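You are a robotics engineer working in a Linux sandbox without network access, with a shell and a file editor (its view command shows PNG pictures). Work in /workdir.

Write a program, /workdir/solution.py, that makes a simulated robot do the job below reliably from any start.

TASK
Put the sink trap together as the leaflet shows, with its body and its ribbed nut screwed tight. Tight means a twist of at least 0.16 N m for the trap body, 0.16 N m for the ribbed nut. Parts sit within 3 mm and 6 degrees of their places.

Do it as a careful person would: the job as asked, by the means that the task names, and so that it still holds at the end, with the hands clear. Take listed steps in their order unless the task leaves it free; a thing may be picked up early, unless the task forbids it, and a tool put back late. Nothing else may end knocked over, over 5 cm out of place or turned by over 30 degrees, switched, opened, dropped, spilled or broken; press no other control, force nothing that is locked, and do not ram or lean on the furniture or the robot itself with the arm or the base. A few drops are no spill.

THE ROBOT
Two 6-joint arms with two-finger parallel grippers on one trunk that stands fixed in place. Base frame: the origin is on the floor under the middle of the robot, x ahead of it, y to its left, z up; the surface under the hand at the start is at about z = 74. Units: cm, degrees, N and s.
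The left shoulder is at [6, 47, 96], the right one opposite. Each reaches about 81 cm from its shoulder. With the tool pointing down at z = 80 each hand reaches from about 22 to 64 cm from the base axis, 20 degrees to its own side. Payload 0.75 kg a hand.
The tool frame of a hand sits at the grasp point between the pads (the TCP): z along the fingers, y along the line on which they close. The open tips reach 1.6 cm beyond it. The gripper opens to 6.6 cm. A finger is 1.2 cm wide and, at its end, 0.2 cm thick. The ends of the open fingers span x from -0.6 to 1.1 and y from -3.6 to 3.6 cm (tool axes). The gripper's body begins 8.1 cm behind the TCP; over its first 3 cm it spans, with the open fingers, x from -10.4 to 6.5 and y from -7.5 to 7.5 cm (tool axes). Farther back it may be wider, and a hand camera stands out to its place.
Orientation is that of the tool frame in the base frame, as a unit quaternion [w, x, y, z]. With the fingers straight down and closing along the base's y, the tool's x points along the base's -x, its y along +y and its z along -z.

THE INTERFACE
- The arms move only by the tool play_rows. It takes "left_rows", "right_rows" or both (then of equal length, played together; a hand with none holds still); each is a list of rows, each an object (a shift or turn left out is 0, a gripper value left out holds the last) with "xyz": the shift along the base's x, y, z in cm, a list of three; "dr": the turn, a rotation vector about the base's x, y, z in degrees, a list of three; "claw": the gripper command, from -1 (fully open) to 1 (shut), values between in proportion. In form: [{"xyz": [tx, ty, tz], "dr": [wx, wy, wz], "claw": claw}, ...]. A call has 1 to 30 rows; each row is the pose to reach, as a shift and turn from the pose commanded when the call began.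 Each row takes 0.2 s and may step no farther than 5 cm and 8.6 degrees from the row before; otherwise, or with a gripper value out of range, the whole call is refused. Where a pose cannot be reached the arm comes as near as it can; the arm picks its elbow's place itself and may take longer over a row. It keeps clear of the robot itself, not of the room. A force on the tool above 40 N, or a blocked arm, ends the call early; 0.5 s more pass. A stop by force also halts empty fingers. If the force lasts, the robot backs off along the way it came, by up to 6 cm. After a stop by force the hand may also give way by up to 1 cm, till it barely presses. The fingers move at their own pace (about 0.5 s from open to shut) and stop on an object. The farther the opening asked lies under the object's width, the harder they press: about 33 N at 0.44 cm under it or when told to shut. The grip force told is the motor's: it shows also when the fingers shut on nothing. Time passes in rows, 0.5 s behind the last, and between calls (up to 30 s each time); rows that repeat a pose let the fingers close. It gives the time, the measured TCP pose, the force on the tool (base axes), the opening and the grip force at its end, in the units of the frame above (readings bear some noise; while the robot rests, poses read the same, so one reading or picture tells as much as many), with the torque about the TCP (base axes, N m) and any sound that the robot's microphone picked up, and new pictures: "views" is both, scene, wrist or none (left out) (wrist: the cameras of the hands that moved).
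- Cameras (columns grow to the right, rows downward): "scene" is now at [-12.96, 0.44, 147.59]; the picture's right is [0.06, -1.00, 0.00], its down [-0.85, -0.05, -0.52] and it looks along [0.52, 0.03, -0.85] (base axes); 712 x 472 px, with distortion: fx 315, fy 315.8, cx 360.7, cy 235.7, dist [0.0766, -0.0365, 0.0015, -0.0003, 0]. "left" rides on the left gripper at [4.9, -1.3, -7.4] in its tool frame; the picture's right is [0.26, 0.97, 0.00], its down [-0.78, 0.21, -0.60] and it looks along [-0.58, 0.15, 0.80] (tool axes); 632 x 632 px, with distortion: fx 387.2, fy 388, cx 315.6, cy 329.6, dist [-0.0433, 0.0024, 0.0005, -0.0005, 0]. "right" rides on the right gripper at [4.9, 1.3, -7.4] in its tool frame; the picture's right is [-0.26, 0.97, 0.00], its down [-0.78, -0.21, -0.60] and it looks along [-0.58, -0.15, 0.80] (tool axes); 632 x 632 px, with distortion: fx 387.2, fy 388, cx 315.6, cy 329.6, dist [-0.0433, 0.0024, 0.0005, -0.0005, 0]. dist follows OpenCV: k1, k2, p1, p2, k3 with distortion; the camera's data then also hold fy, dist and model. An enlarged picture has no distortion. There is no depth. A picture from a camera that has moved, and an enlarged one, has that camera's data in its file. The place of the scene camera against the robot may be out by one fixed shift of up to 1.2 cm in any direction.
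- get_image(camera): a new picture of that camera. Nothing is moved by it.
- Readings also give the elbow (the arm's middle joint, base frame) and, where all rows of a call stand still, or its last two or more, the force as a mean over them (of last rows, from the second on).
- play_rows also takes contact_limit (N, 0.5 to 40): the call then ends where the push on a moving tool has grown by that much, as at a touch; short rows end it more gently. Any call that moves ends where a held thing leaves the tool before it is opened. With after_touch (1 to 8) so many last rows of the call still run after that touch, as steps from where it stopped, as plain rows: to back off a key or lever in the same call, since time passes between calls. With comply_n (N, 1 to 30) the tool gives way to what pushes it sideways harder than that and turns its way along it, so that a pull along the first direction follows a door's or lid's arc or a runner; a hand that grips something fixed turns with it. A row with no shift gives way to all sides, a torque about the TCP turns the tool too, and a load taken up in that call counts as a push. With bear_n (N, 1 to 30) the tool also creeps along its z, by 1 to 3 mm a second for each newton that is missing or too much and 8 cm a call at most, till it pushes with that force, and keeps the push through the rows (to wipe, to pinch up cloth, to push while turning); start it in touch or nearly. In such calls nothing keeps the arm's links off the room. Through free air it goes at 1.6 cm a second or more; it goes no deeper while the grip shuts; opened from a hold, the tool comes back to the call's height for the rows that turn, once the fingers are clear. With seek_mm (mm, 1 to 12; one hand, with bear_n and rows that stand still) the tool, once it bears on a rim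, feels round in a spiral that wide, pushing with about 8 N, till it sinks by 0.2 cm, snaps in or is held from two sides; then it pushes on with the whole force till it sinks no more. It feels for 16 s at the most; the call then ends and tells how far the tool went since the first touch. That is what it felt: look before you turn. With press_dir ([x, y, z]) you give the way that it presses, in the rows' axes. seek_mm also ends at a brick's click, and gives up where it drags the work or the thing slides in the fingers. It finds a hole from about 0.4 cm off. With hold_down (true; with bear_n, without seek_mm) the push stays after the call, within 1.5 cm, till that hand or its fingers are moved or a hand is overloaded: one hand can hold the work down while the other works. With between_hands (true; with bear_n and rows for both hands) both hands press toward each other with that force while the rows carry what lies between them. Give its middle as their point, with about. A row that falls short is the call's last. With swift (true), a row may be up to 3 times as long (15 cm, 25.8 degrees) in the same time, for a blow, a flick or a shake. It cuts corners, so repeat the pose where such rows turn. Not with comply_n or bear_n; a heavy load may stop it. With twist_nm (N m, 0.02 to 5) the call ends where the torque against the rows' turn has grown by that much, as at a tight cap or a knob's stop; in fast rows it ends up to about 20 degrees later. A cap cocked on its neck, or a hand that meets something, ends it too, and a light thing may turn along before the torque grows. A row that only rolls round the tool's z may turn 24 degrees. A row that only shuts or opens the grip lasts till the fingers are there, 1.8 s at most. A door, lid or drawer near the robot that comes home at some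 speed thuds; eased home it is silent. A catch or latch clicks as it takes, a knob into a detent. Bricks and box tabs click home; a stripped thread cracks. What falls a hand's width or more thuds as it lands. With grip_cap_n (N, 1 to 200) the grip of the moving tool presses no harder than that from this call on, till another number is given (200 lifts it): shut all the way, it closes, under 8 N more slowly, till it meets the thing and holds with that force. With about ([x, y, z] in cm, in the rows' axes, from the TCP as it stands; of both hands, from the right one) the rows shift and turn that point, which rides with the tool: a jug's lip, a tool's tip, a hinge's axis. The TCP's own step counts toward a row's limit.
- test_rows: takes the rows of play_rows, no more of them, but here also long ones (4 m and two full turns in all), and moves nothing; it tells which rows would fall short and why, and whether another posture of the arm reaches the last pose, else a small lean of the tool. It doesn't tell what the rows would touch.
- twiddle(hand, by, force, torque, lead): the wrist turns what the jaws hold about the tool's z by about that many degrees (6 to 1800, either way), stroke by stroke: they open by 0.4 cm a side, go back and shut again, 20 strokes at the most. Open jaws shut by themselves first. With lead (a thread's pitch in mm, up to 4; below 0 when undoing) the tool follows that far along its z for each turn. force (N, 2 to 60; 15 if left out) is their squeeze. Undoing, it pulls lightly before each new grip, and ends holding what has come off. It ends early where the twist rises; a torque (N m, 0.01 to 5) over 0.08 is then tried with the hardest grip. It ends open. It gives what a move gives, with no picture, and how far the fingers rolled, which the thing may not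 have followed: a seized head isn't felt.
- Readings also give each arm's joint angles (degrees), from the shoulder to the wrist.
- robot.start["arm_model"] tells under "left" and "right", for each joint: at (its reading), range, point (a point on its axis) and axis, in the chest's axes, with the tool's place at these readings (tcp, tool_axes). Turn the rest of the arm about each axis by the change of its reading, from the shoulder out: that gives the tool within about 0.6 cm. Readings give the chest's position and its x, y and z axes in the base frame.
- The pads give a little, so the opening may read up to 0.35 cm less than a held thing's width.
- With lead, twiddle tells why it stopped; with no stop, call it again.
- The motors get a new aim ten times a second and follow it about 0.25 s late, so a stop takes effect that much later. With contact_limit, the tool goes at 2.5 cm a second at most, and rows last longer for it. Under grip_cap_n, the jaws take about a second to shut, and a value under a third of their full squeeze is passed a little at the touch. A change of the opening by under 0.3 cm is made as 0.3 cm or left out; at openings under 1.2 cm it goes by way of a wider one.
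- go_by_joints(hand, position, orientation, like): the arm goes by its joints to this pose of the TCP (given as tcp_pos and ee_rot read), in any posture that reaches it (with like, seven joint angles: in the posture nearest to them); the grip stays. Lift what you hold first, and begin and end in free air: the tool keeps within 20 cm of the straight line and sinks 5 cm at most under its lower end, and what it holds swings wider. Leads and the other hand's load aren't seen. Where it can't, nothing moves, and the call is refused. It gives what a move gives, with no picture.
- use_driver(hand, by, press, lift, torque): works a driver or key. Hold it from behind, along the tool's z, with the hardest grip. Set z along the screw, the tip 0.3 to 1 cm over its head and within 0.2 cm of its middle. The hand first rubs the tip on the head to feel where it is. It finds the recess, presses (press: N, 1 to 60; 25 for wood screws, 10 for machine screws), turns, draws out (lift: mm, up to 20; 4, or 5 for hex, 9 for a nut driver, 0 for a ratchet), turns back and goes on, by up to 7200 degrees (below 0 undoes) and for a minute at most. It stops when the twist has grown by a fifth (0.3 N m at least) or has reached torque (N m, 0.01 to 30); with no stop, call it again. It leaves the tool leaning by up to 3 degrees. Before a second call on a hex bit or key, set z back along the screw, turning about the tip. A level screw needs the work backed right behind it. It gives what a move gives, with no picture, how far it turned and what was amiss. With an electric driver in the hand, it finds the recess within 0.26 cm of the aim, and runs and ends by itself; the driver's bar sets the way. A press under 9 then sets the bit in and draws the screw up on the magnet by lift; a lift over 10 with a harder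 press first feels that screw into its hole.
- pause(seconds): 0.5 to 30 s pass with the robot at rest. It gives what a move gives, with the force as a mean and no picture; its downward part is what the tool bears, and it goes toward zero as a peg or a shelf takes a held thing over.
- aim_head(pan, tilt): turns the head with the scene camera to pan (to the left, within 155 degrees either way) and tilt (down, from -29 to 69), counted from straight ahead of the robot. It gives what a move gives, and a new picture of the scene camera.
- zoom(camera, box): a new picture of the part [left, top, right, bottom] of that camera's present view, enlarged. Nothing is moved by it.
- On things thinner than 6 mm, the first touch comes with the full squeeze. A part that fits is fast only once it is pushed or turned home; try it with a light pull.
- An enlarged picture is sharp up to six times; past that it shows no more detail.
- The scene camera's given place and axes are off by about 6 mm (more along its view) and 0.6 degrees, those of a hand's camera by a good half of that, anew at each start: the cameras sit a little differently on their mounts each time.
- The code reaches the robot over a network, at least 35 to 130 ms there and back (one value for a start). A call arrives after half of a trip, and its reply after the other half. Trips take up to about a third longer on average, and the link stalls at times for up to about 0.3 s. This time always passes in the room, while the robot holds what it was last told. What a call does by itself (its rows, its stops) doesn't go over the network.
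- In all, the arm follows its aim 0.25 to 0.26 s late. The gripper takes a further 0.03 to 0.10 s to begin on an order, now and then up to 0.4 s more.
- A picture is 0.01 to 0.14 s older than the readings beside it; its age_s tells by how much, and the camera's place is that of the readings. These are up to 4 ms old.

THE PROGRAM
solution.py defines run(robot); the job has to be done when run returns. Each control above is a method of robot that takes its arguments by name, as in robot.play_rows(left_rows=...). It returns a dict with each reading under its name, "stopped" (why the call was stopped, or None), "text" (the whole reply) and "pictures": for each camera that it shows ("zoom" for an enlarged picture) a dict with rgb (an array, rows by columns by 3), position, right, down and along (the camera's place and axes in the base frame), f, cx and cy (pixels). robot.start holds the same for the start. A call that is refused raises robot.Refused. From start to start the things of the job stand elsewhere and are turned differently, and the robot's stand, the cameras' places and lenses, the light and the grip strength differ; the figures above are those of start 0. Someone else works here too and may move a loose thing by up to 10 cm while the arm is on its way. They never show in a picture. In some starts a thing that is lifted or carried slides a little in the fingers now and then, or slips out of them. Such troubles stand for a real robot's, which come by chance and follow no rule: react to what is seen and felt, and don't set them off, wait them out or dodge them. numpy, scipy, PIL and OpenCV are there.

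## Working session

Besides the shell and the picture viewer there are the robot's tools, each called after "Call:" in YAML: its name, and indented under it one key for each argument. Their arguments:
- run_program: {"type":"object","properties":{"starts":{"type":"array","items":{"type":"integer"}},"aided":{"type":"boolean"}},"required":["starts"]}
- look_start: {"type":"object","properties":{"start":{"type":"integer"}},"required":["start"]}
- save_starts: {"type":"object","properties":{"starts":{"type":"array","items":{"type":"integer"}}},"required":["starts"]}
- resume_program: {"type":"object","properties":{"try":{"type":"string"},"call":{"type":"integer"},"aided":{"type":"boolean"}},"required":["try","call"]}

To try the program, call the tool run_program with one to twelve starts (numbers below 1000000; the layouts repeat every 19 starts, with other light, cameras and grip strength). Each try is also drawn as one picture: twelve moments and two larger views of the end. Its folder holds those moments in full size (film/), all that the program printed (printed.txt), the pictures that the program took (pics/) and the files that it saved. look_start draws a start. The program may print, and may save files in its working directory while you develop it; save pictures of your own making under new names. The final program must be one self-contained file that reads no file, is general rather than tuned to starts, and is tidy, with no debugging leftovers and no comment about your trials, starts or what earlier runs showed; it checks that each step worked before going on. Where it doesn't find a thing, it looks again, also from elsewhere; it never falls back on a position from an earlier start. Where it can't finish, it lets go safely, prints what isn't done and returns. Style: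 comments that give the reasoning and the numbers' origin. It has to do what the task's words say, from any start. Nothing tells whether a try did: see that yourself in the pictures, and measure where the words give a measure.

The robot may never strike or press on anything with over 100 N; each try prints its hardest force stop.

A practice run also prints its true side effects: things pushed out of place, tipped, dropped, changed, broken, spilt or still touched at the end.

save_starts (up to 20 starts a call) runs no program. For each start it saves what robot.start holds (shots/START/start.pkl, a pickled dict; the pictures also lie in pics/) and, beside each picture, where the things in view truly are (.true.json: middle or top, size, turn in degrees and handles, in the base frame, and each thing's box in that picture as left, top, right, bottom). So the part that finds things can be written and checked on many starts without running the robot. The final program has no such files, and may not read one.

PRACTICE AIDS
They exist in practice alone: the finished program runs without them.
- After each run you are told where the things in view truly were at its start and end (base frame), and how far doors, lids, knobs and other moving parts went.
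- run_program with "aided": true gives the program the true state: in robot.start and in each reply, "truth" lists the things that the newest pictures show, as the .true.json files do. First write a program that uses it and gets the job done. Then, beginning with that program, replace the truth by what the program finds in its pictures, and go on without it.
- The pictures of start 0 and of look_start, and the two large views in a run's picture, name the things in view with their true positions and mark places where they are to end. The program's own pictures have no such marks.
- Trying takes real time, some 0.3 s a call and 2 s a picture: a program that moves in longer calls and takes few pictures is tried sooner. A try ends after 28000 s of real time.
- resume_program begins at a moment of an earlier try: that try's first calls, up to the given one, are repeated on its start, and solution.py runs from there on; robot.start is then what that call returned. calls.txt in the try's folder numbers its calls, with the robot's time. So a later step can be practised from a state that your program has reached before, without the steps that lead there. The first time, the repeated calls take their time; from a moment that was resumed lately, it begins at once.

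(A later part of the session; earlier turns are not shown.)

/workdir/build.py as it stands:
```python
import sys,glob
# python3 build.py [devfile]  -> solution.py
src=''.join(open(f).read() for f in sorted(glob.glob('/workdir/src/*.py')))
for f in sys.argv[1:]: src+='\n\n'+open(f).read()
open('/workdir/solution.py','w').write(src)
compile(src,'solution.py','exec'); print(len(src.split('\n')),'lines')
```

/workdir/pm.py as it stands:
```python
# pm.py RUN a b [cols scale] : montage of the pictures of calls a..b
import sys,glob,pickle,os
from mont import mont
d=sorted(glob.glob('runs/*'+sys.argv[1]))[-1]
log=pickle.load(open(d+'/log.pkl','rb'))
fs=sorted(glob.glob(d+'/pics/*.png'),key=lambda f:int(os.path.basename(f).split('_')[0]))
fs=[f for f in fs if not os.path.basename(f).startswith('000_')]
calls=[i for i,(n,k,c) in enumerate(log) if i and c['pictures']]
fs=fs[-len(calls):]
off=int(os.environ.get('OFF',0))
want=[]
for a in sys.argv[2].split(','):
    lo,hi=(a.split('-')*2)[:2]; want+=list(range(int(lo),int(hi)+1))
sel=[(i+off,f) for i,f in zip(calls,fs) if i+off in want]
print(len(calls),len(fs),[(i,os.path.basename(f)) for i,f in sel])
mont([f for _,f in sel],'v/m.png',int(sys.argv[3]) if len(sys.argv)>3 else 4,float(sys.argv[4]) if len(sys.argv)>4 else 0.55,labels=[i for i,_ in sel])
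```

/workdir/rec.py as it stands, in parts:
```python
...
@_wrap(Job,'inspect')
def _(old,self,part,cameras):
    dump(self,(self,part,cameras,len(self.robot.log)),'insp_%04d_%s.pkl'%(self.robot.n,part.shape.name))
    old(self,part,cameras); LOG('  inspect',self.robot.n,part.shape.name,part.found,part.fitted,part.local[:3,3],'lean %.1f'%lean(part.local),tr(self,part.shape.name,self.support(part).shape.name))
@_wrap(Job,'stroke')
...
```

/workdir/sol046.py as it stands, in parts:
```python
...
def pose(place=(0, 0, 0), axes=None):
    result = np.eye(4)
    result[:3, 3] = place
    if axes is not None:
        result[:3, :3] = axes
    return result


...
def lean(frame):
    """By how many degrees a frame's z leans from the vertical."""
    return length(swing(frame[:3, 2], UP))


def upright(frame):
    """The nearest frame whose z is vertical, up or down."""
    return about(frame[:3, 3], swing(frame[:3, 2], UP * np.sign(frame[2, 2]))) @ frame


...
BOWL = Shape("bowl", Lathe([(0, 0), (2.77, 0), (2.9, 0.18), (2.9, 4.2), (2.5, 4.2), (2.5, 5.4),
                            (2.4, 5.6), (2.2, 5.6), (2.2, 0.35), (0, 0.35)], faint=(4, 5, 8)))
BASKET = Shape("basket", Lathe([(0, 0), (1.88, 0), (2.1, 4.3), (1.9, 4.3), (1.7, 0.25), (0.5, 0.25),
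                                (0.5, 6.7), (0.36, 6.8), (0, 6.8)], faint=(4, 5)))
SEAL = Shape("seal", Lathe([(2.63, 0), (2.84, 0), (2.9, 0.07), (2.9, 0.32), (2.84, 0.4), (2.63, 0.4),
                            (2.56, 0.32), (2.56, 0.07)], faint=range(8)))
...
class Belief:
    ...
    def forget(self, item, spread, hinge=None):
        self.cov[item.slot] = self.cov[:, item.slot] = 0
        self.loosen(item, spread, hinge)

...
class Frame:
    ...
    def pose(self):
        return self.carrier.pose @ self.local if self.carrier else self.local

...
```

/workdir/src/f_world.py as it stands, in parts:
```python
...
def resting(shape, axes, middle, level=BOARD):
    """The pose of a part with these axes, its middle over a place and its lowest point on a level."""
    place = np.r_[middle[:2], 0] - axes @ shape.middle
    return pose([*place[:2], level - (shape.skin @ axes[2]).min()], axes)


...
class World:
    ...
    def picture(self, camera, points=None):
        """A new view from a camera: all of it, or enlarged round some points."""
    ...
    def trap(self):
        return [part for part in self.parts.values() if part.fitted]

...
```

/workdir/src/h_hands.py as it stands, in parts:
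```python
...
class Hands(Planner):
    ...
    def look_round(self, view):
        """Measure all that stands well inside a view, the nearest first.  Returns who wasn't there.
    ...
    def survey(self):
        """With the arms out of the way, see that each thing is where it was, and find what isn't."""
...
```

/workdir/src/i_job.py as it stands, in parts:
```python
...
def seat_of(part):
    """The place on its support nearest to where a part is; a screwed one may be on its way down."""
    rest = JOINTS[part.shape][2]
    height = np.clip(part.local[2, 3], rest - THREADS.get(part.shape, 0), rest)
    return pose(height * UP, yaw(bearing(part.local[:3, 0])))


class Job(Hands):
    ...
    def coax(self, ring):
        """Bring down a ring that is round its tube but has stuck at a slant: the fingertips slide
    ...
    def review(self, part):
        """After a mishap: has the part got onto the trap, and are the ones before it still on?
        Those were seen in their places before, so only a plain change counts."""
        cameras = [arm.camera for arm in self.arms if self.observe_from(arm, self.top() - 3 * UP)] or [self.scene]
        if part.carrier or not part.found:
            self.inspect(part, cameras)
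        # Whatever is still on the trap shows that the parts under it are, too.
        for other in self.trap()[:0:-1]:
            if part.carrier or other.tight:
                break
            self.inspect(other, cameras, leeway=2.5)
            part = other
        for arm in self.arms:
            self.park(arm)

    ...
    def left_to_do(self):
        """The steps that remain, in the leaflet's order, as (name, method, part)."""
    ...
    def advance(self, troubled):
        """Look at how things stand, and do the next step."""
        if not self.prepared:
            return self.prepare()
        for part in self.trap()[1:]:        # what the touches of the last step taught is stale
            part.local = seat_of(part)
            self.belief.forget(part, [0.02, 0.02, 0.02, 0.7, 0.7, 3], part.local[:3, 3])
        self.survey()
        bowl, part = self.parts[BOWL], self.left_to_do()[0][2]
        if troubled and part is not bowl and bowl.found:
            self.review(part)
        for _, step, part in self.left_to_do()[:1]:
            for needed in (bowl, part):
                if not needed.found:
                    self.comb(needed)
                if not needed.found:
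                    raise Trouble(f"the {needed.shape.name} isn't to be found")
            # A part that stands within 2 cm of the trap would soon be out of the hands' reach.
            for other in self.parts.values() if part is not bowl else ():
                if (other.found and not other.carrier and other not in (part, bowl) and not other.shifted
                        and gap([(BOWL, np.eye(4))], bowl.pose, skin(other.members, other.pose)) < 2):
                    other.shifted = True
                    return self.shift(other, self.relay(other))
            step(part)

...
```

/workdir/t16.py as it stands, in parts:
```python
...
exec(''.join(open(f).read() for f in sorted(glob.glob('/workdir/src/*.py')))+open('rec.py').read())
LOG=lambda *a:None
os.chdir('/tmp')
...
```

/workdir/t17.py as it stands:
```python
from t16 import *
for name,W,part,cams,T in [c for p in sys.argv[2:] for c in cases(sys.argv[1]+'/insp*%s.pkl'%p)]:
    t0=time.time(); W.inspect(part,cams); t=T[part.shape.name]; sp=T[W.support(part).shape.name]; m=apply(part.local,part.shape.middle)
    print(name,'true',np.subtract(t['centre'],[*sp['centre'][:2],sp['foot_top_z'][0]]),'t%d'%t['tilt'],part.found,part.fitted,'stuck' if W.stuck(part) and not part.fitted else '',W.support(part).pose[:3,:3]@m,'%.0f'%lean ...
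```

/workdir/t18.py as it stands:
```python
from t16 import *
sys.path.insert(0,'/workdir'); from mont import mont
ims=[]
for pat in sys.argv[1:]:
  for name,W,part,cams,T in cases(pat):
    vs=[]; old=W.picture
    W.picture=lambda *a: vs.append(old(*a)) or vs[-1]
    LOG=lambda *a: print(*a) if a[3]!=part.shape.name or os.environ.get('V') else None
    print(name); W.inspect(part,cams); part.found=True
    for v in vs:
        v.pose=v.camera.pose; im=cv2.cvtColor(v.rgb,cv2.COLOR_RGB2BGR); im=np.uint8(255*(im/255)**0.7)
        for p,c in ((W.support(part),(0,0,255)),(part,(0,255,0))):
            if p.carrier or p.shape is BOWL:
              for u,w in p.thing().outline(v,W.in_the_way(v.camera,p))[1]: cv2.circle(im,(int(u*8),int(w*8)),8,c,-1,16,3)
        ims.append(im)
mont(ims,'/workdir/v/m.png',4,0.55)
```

View /workdir/v/m.png

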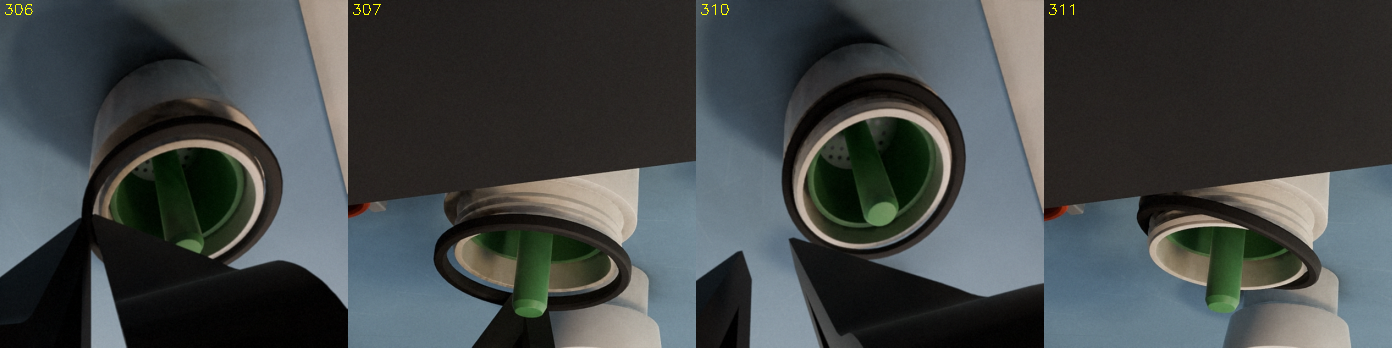

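```bash
cd /workdir; sed -i 's/^LOG=lambda \*a:None/LOG=lambda *a:None\ndump=lambda *a:None/' t16.py; sed -i 's/    LOG=lambda \*a: print(\*a) if .*/    import t16; t16.LOG=lambda *a: print(*a) if a[3]!=part.shape.name or os.environ.get("V") else None/' t18.py; sed -i 's/def _(old,self,part,cameras):/def _(old,self,part,cameras,**k):/; s/old(self,part,cameras); LOG/old(self,part,cameras,**k); LOG/' rec.py
OMP_NUM_THREADS=1 python3 t18.py 046_start7/re/insp_0175* 046_start7/re/insp_0327* 046_start5/re/insp_0443* 046_start4/re/insp_0205*
```

```text
046_start7_0175_seal
     m 2 left bowl - 0.27/40 [0. 0. 0.] rot 0.0 lean 2.0 [26.47 -3.33 74.8 ]
     m 2 right bowl + 0.61/39 [ 0.    0.01 -0.01] rot 1.0 lean 1.0 [26.5  -3.28 74.8 ]
  inspect 2 seal False False [-0.01 -0.    3.85] lean 0.8 seal[26.4, -3.9] t29 z77.9 bowl[26.8, -3.3] t0 z74.8
046_start7_0327_seal
     m 2 left bowl - 0.38/41 [0. 0. 0.] rot 0.0 lean 0.1 [27.24 -3.56 74.76]
     m 2 right bowl + 0.76/31 [ 0.02 -0.   -0.  ] rot 0.2 lean 0.2 [27.26 -3.57 74.76]
  inspect 2 seal False False [0.   0.   4.19] lean 0.5 seal[27.5, -3.7] t15 z78.9 bowl[27.5, -3.6] t0 z74.8
046_start5_0443_washer
     m 2 left pipe + 0.83/14 [-0.09  0.01 -0.03] rot 0.7 lean 0.4 [31.33  2.06 85.13]
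     m 2 right pipe + 0.71/15 [ 0.04  0.01 -0.  ] rot 0.3 lean 0.3 [31.35  2.07 85.13]
  inspect 2 washer False False [ 0.   -0.    2.29] lean 0.4 wash[30.8, 2.0] t8 z92.5 pipe[30.8, 2.0] t0 z85.2
046_start4_0205_seal
     m 2 left bowl + 0.45/42 [0.08 0.04 0.01] rot 1.5 lean 5.5 [43.42 -4.83 74.86]
     m 2 right bowl - 0.39/39 [0. 0. 0.] rot 0.0 lean 5.5 [43.42 -4.83 74.86]
  inspect 2 seal True False [-0.22  0.01  5.13] lean 14.1 seal[42.6, -4.6] t19 z78.8 bowl[42.9, -4.4] t0 z74.8
```

View /workdir/v/m.png

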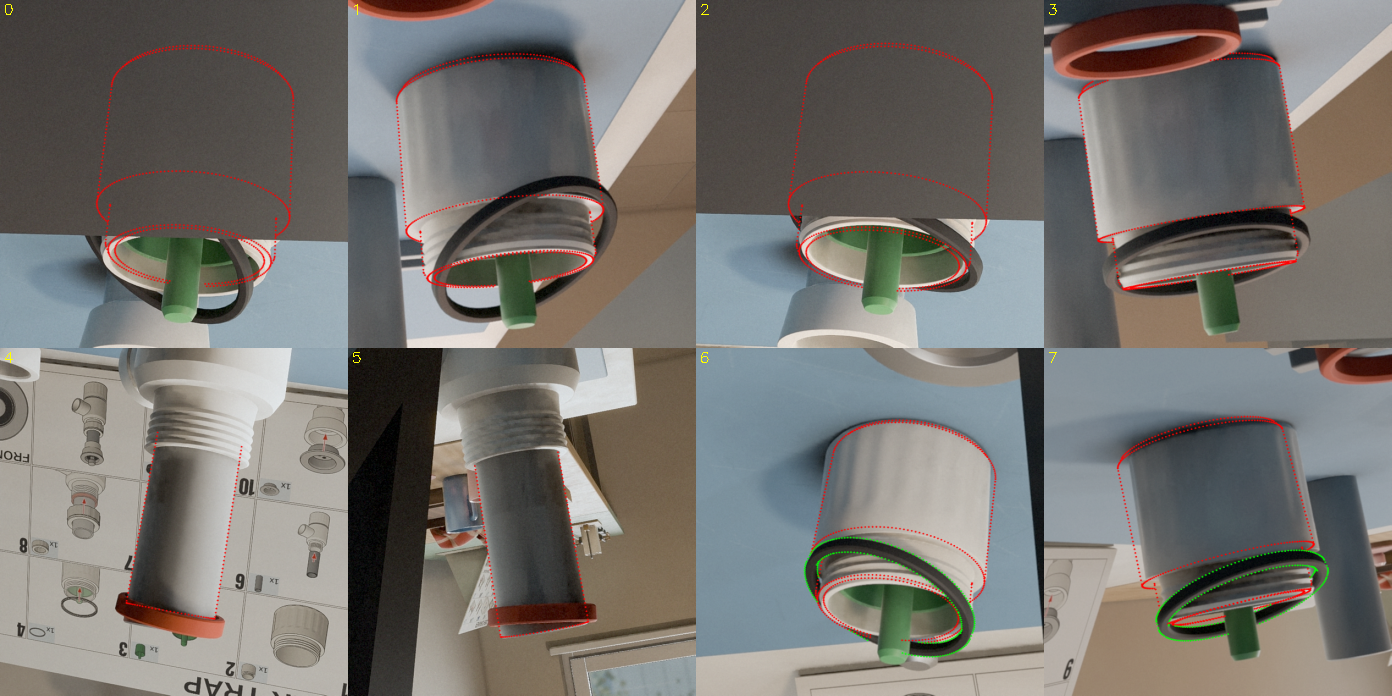

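```bash
cd /workdir; V=1 OMP_NUM_THREADS=1 python3 t18.py 046_start5/re/insp_0443* | cut -c1-150
```

```text
046_start5_0443_washer
     m 2 left pipe + 0.83/14 [-0.09  0.01 -0.03] rot 0.7 lean 0.4 [31.33  2.06 85.13]
     m 2 right pipe + 0.71/15 [ 0.04  0.01 -0.  ] rot 0.3 lean 0.3 [31.35  2.07 85.13]
     m 2 left washer + 0.58/10 [-0.    0.01  0.09] rot 0.5 lean 0.7 [31.35  2.08 87.42]
     m 2 right washer - 0.35/10 [0. 0. 0.] rot 0.0 lean 0.7 [31.35  2.08 87.42]
     m 2 left washer + 0.87/10 [-0.01  0.   -0.36] rot 6.7 lean 6.5 [31.31  2.14 93.48]
     m 2 right washer - 0.60/11 [0. 0. 0.] rot 0.0 lean 6.5 [31.31  2.14 93.48]
     m 2 left washer + 0.87/10 [-0.01  0.01  0.14] rot 6.8 lean 6.6 [31.3   2.14 93.47]
     m 2 right washer - 0.61/11 [0. 0. 0.] rot 0.0 lean 6.6 [31.3   2.14 93.47]
     m 2 left washer + 0.87/10 [-0.06 -0.02  0.43] rot 12.2 lean 6.9 [31.35  2.14 93.46]
     m 2 right washer - 0.61/11 [0. 0. 0.] rot 0.0 lean 6.9 [31.35  2.14 93.46]
     m 2 left washer + 0.87/10 [-0.02  0.11  0.43] rot 9.7 lean 6.8 [31.32  2.15 93.47]
     m 2 right washer - 0.60/11 [0. 0. 0.] rot 0.0 lean 6.8 [31.32  2.15 93.47]
     m 2 left washer + 0.87/10 [-0.04  0.08  0.43] rot 7.0 lean 6.9 [31.35  2.14 93.46]
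     m 2 right washer - 0.60/11 [0. 0. 0.] rot 0.0 lean 6.9 [31.35  2.14 93.46]
     m 2 left washer + 0.87/10 [-0.06  0.04  0.43] rot 8.3 lean 6.9 [31.36  2.14 93.46]
     m 2 right washer - 0.61/11 [0. 0. 0.] rot 0.0 lean 6.9 [31.36  2.14 93.46]
  inspect 2 washer False False [ 0.   -0.    2.29] lean 0.4 wash[30.8, 2.0] t8 z92.5 pipe[30.8, 2.0] t0 z85.2
```

```bash
cd /workdir; grep -A62 "== fit the pipe " runs/046_start5/out.txt | head -100 | grep -v glide | cut -c1-150 | sed -n 10,62p; grep -A75 "== fit the washer  t 660" runs/046_start5/out.txt | grep -v glide | cut -c1-150 | sed -n 22,70p
```

```text
     m 351 left pipe + 0.82/32 [-0.18 -0.17  0.11] rot 0.9 lean 0.2 [52.41 38.02 74.69]
     m 353 left pipe + 0.86/31 [-0.04  0.    0.  ] rot 0.6 lean 0.2 [52.37 38.02 74.69]
     m 364 left pipe + 0.80/30 [-0.08 -0.02  0.08] rot 0.4 lean 0.1 [52.37 38.06 76.82]
  held 364 3.1 lean 0.1 pipe[51.8, 37.6] t0 z76.9
     m 369 left pipe + 0.77/30 [ 0.01 -0.   -0.01] rot 0.1 lean 0.4 [31.16  2.24 89.13]
     m 369 right pipe + 0.84/20 [-0.06 -0.08  0.06] rot 0.1 lean 0.5 [31.09  2.16 89.2 ]
     m 369 left body + 0.64/51 [ 0.13 -0.03 -0.01] rot 0.3 lean 0.1 [31.34  2.08 79.38]
     m 369 right body + 0.60/51 [-0.01 -0.05 -0.01] rot 0.1 lean 0.1 [31.33  2.04 79.36]
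   aim 369 [-0.29 -0.42  9.95] lean 0.5 pipe[30.4, 2.0] t1 z89.3 body[32.0, 1.3] t0 z79.4
     m 375 left pipe + 0.75/30 [-0.02  0.04 -0.04] rot 0.9 lean 1.2 [31.26  2.17 87.51]
     m 375 right pipe + 0.68/19 [-0.02 -0.06 -0.09] rot 0.4 lean 0.9 [31.26  2.1  87.41]
     m 375 left body + 0.66/50 [ 0.    0.03 -0.  ] rot 0.1 lean 0.1 [31.33  2.04 79.37]
     m 375 right body + 0.59/43 [-0.   -0.02 -0.01] rot 0.2 lean 0.2 [31.33  2.03 79.36]
   aim 375 [-0.09 -0.04  8.07] lean 0.9 pipe[30.8, 2.0] t1 z87.6 body[32.0, 1.3] t0 z79.4
     m 387 left body + 0.66/42 [-0.05 -0.07 -0.  ] rot 0.1 lean 0.2 [31.29  1.96 79.36]
     m 387 right body + 0.63/46 [0.03 0.03 0.01] rot 0.1 lean 0.2 [31.32  2.   79.37]
     m 387 left pipe + 0.72/26 [-0.03 -0.02 -0.09] rot 0.2 lean 0.2 [31.27  1.96 85.08]
     m 387 right pipe + 0.72/24 [ 0.01 -0.    0.05] rot 0.4 lean 0.3 [31.29  1.96 85.13]
  inspect 387 pipe True True [-0.   -0.03  5.76] lean 0.2 pipe[30.8, 2.0] t0 z85.2 body[32.0, 1.3] t0 z79.4
== fit the washer  t 660.2 n 388 (call 388)
     m 394 scene bowl + 0.89/20 [0.01 0.06 0.  ] rot 0.2 lean 0.1 [31.33  2.06 74.77]
     m 394 scene washer + 0.69/29 [ 0. -0. -0.] rot 0.0 lean 1.5 [ 35.08 -18.56  75.41]
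     m 394 scene nut + 0.78/48 [ 0. -0. -0.] rot 0.0 lean 0.1 [ 32.71 -25.58  74.8 ]
     m 394 scene socket + 0.62/65 [0. 0. 0.] rot 0.1 lean 0.1 [ 53.1 -14.7  74.8]
     m 394 scene grid + 0.64/50 [-0. -0. -0.] rot 0.0 lean 0.1 [ 53.42 -33.87  74.79]
     m 394 scene stopper + 0.70/35 [-0. -0. -0.] rot 0.1 lean 0.1 [ 38.15 -37.02  74.8 ]
  pick washer right cost 0.5 slant 10 q [ 47.  26. 116.  -1.  28.  -5.] -> [64. 34. 59.  1. 77. -3.] [31.35  2.06 94.37] wash[34.5, -18.5] t0 z75.6
     m 397 right washer + 0.87/23 [-0.02  0.01  0.02] rot 0.2 lean 1.3 [ 35.06 -18.55  75.43]
     m 399 right washer + 0.76/18 [-0.06  0.    0.01] rot 0.2 lean 1.1 [ 35.   -18.54  75.44]
     m 406 right washer + 0.80/14 [-0.05  0.07 -0.13] rot 6.2 lean 3.9 [ 34.92 -18.5   77.51]
  held 406 0.3 lean 3.9 wash[34.4, -18.4] t4 z77.5
     m 410 right washer + 0.82/14 [-0.02 -0.02 -0.  ] rot 0.9 lean 1.3 [31.46  1.94 95.18]
     m 410 left washer + 0.86/9 [-0.09  0.03  0.06] rot 0.4 lean 1.0 [31.36  1.97 95.23]
     m 410 right pipe + 0.79/20 [ 0.01 -0.03 -0.03] rot 0.1 lean 0.2 [31.35  2.04 85.14]
     m 410 left pipe + 0.83/23 [-0.01  0.02  0.  ] rot 0.2 lean 0.1 [31.35  2.07 85.14]
   aim 410 [-0.08 -0.03 10.27] lean 1.2 wash[30.8, 1.9] t1 z95.4 pipe[30.8, 2.0] t0 z85.2
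     m 413 right washer + 0.84/14 [-0.   -0.   -0.01] rot 0.3 lean 14.3 [31.6   1.92 96.16]
     m 413 left washer + 0.92/16 [0.   0.01 0.02] rot 0.4 lean 14.5 [31.6   1.93 96.18]
     m 413 right pipe + 0.74/21 [ 0.02 -0.02 -0.  ] rot 0.0 lean 0.1 [31.36  2.06 85.14]
     m 413 left pipe + 0.83/23 [0.   0.02 0.  ] rot 0.3 lean 0.4 [31.35  2.09 85.14]
   aim 413 [ 0.   -0.31 11.05] lean 14.2 wash[31.1, 1.9] t15 z95.5 pipe[30.8, 2.0] t0 z85.2
     m 423 right washer + 0.84/12 [-0.01 -0.02 -0.02] rot 0.5 lean 2.8 [31.24  2.13 93.32]
     m 423 left washer + 0.93/10 [-0.    0.01  0.02] rot 0.2 lean 2.9 [31.24  2.13 93.34]
     m 423 right pipe + 0.83/14 [-0.06  0.07 -0.  ] rot 1.1 lean 0.7 [31.35  2.12 85.14]
     m 423 left pipe + 0.94/12 [-0.    0.01  0.  ] rot 0.1 lean 0.8 [31.35  2.14 85.14]
   aim 423 [-0.05  0.1   8.2 ] lean 3.6 wash[30.7, 2.1] t3 z93.2 pipe[30.7, 2.1] t1 z85.2
     m 427 right pipe + 0.80/23 [ 0.05 -0.04 -0.  ] rot 0.7 lean 0.1 [31.36  2.12 85.14]
     m 427 left pipe + 0.78/22 [ 0.   -0.01  0.01] rot 0.1 lean 0.2 [31.37  2.11 85.15]
--
== fit the pipe (again)  t 806.2 n 453 (call 453)
     m 457 scene bowl + 0.87/20 [-0.03  0.12  0.  ] rot 0.1 lean 0.4 [31.29  2.08 74.77]
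     m 457 scene nut + 0.78/48 [ 0. -0. -0.] rot 0.0 lean 0.1 [ 32.69 -25.54  74.8 ]
     m 457 scene socket + 0.63/64 [ 0. -0.  0.] rot 0.0 lean 0.1 [ 53.06 -14.66  74.8 ]
   aim 413 [ 0.   -0.31 11.05] lean 14.2 wash[31.1, 1.9] t15 z95.5 pipe[30.8, 2.0] t0 z85.2
     m 423 right washer + 0.84/12 [-0.01 -0.02 -0.02] rot 0.5 lean 2.8 [31.24  2.13 93.32]
     m 423 left washer + 0.93/10 [-0.    0.01  0.02] rot 0.2 lean 2.9 [31.24  2.13 93.34]
     m 423 right pipe + 0.83/14 [-0.06  0.07 -0.  ] rot 1.1 lean 0.7 [31.35  2.12 85.14]
     m 423 left pipe + 0.94/12 [-0.    0.01  0.  ] rot 0.1 lean 0.8 [31.35  2.14 85.14]
   aim 423 [-0.05  0.1   8.2 ] lean 3.6 wash[30.7, 2.1] t3 z93.2 pipe[30.7, 2.1] t1 z85.2
     m 427 right pipe + 0.80/23 [ 0.05 -0.04 -0.  ] rot 0.7 lean 0.1 [31.36  2.12 85.14]
     m 427 left pipe + 0.78/22 [ 0.   -0.01  0.01] rot 0.1 lean 0.2 [31.37  2.11 85.15]
     m 427 right washer + 0.46/13 [-0.06 -0.02 -0.2 ] rot 0.4 lean 0.6 [31.31  2.08 87.14]
     m 427 left washer + 0.78/6 [ 0.06  0.06 -0.3 ] rot 1.0 lean 1.5 [31.37  2.14 86.84]
     m 427 right washer + 0.88/16 [ 0.01 -0.01 -0.26] rot 10.0 lean 7.6 [31.31  2.12 92.84]
     m 427 left washer + 0.91/10 [ 0.    0.01 -0.  ] rot 0.1 lean 7.6 [31.31  2.13 92.84]
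  inspect 427 washer True False [0.02 0.01 7.69] lean 7.8 wash[30.8, 2.0] t8 z92.5 pipe[30.8, 2.0] t0 z85.2
  TROUBLE 427 the washer isn't in its place
== fit the washer (again)  t 734.1 n 434 (call 434)
     m 440 scene bowl + 0.87/20 [-0.02 -0.05  0.  ] rot 0.2 lean 0.3 [31.31  2.07 74.76]
     m 440 scene nut + 0.78/48 [-0. -0. -0.] rot 0.0 lean 0.1 [ 32.69 -25.56  74.8 ]
     m 440 scene socket + 0.63/65 [-0. -0.  0.] rot 0.1 lean 0.1 [ 53.07 -14.68  74.8 ]
     m 440 scene grid + 0.65/50 [ 0.01 -0.   -0.  ] rot 0.0 lean 0.1 [ 53.4  -33.85  74.79]
     m 440 scene stopper + 0.71/35 [ 0. -0. -0.] rot 0.0 lean 0.1 [ 38.13 -37.    74.8 ]
     m 445 left pipe + 0.83/14 [-0.09  0.01 -0.03] rot 0.7 lean 0.4 [31.33  2.06 85.13]
     m 445 right pipe + 0.71/15 [ 0.04  0.01 -0.  ] rot 0.3 lean 0.3 [31.35  2.07 85.13]
     m 445 left washer + 0.58/10 [-0.    0.01  0.09] rot 0.5 lean 0.7 [31.35  2.08 87.42]
     m 445 right washer - 0.35/10 [0. 0. 0.] rot 0.0 lean 0.7 [31.35  2.08 87.42]
     m 445 left washer + 0.87/10 [-0.01  0.01  0.38] rot 6.6 lean 6.8 [31.31  2.14 93.46]
     m 445 right washer - 0.60/11 [0. 0. 0.] rot 0.0 lean 6.8 [31.31  2.14 93.46]
  inspect 445 washer True False [0.04 0.02 8.33] lean 7.1 wash[30.8, 2.0] t8 z92.5 pipe[30.8, 2.0] t0 z85.2
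     m 447 left body + 0.48/45 [ 0.21 -0.03  0.01] rot 4.5 lean 0.3 [31.53  2.03 79.35]
     m 447 right body + 0.54/47 [-0.19 -0.09  0.01] rot 0.7 lean 0.1 [31.37  1.95 79.36]
     m 447 left pipe + 0.78/13 [-0.03  0.04  0.44] rot 0.5 lean 0.5 [31.31  1.97 85.56]
     m 447 right pipe + 0.59/13 [0.03 0.01 0.  ] rot 0.1 lean 0.5 [31.35  1.97 85.56]
  inspect 447 pipe True False [-0.01  0.01  6.2 ] lean 0.5 pipe[30.8, 2.0] t0 z85.2 body[32.0, 1.3] t0 z79.4
  TROUBLE 450 there is no way to move the pipe
== fit the pipe (again)  t 806.2 n 453 (call 453)
     m 457 scene bowl + 0.87/20 [-0.03  0.12  0.  ] rot 0.1 lean 0.4 [31.29  2.08 74.77]
     m 457 scene nut + 0.78/48 [ 0. -0. -0.] rot 0.0 lean 0.1 [ 32.69 -25.54  74.8 ]
     m 457 scene socket + 0.63/64 [ 0. -0.  0.] rot 0.0 lean 0.1 [ 53.06 -14.66  74.8 ]
     m 457 scene grid + 0.64/50 [-0.  0. -0.] rot 0.0 lean 0.1 [ 53.4  -33.83  74.79]
     m 457 scene stopper + 0.72/35 [ 0. -0. -0.] rot 0.0 lean 0.1 [ 38.13 -36.98  74.8 ]
     m 462 left body + 0.73/51 [-0.03  0.02  0.01] rot 2.9 lean 0.2 [31.32  2.1  79.38]
     m 462 right body + 0.57/40 [-0.01 -0.01  0.  ] rot 0.2 lean 0.2 [31.32  2.08 79.38]
     m 462 left pipe + 0.80/13 [-0.01  0.01  0.  ] rot 0.1 lean 0.3 [31.31  2.1  85.17]
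     m 462 right pipe + 0.80/13 [0.03 0.02 0.01] rot 0.1 lean 0.3 [31.33  2.12 85.18]
  inspect 462 pipe True True [0.01 0.01 5.8 ] lean 0.1 pipe[30.8, 2.0] t0 z85.2 body[32.0, 1.3] t0 z79.4
  pick washer left cost 0.3 slant 10 q [-59.  31.  66.   1.  81. -21.] -> [-59.  26.  72.  -0.  71.   0.] [31.33  2.12 94.38] wash[30.8, 2.0] t8 z92.5
     m 468 left washer + 0.88/21 [ 0.03 -0.13 -0.08] rot 2.2 lean 7.9 [31.21  2.07 93.35]
     m 470 left washer + 0.91/16 [-0.01  0.03 -0.  ] rot 0.9 lean 7.8 [31.2   2.09 93.35]
     m 477 left washer - 0.37/13 [0. 0. 0.] rot 0.0 lean 9.2 [31.07  2.19 95.72]
     m 477 left washer - 0.42/14 [0. 0. 0.] rot 0.0 lean 9.2 [31.07  2.19 95.72]
```

```bash
cd /workdir; python3 - <<'E'
s=open('src/i_job.py').read()
s=s.replace('''or [self.scene]
        if part.carrier or not part.found:''','''or [self.scene]
        for camera in cameras:
            self.look_round(self.picture(camera))
        if part.carrier or not part.found:''')
s=s.replace('''        for part in self.trap()[1:]:        # what the touches of the last step taught is stale
            part.local = seat_of(part)
            self.belief.forget(part, [0.02, 0.02, 0.02, 0.7, 0.7, 3], part.local[:3, 3])
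        self.survey()
        bowl, part = self.parts[BOWL], self.left_to_do()[0][2]
''','''        # The trap leaned under the touches of the last step; by now it stands straight again.
        bowl = self.parts[BOWL]
        if bowl.fitted and 1 < lean(bowl.pose) < 20:
            bowl.local = resting(BOWL, upright(bowl.pose)[:3, :3], bowl.pose[:3, 3])
            self.belief.forget(bowl, [0.4, 0.4, 0.02, 0.1, 0.1, 3])
        for part in self.trap()[1:]:
            part.local = seat_of(part)
            self.belief.forget(part, [0.02, 0.02, 0.02, 0.7, 0.7, 3], part.local[:3, 3])
        self.survey()
        part = self.left_to_do()[0][2]
''')
open('src/i_job.py','w').write(s)
E
cat > x3.py <<'E'
_ltd=Job.left_to_do
Job.left_to_do=lambda self:[s for s in _ltd(self) if s[2].shape in (BOWL,BASKET,SEAL)]
TRIES=4
E
python3 build.py rec.py x3.py
```

```text
2203 lines
```

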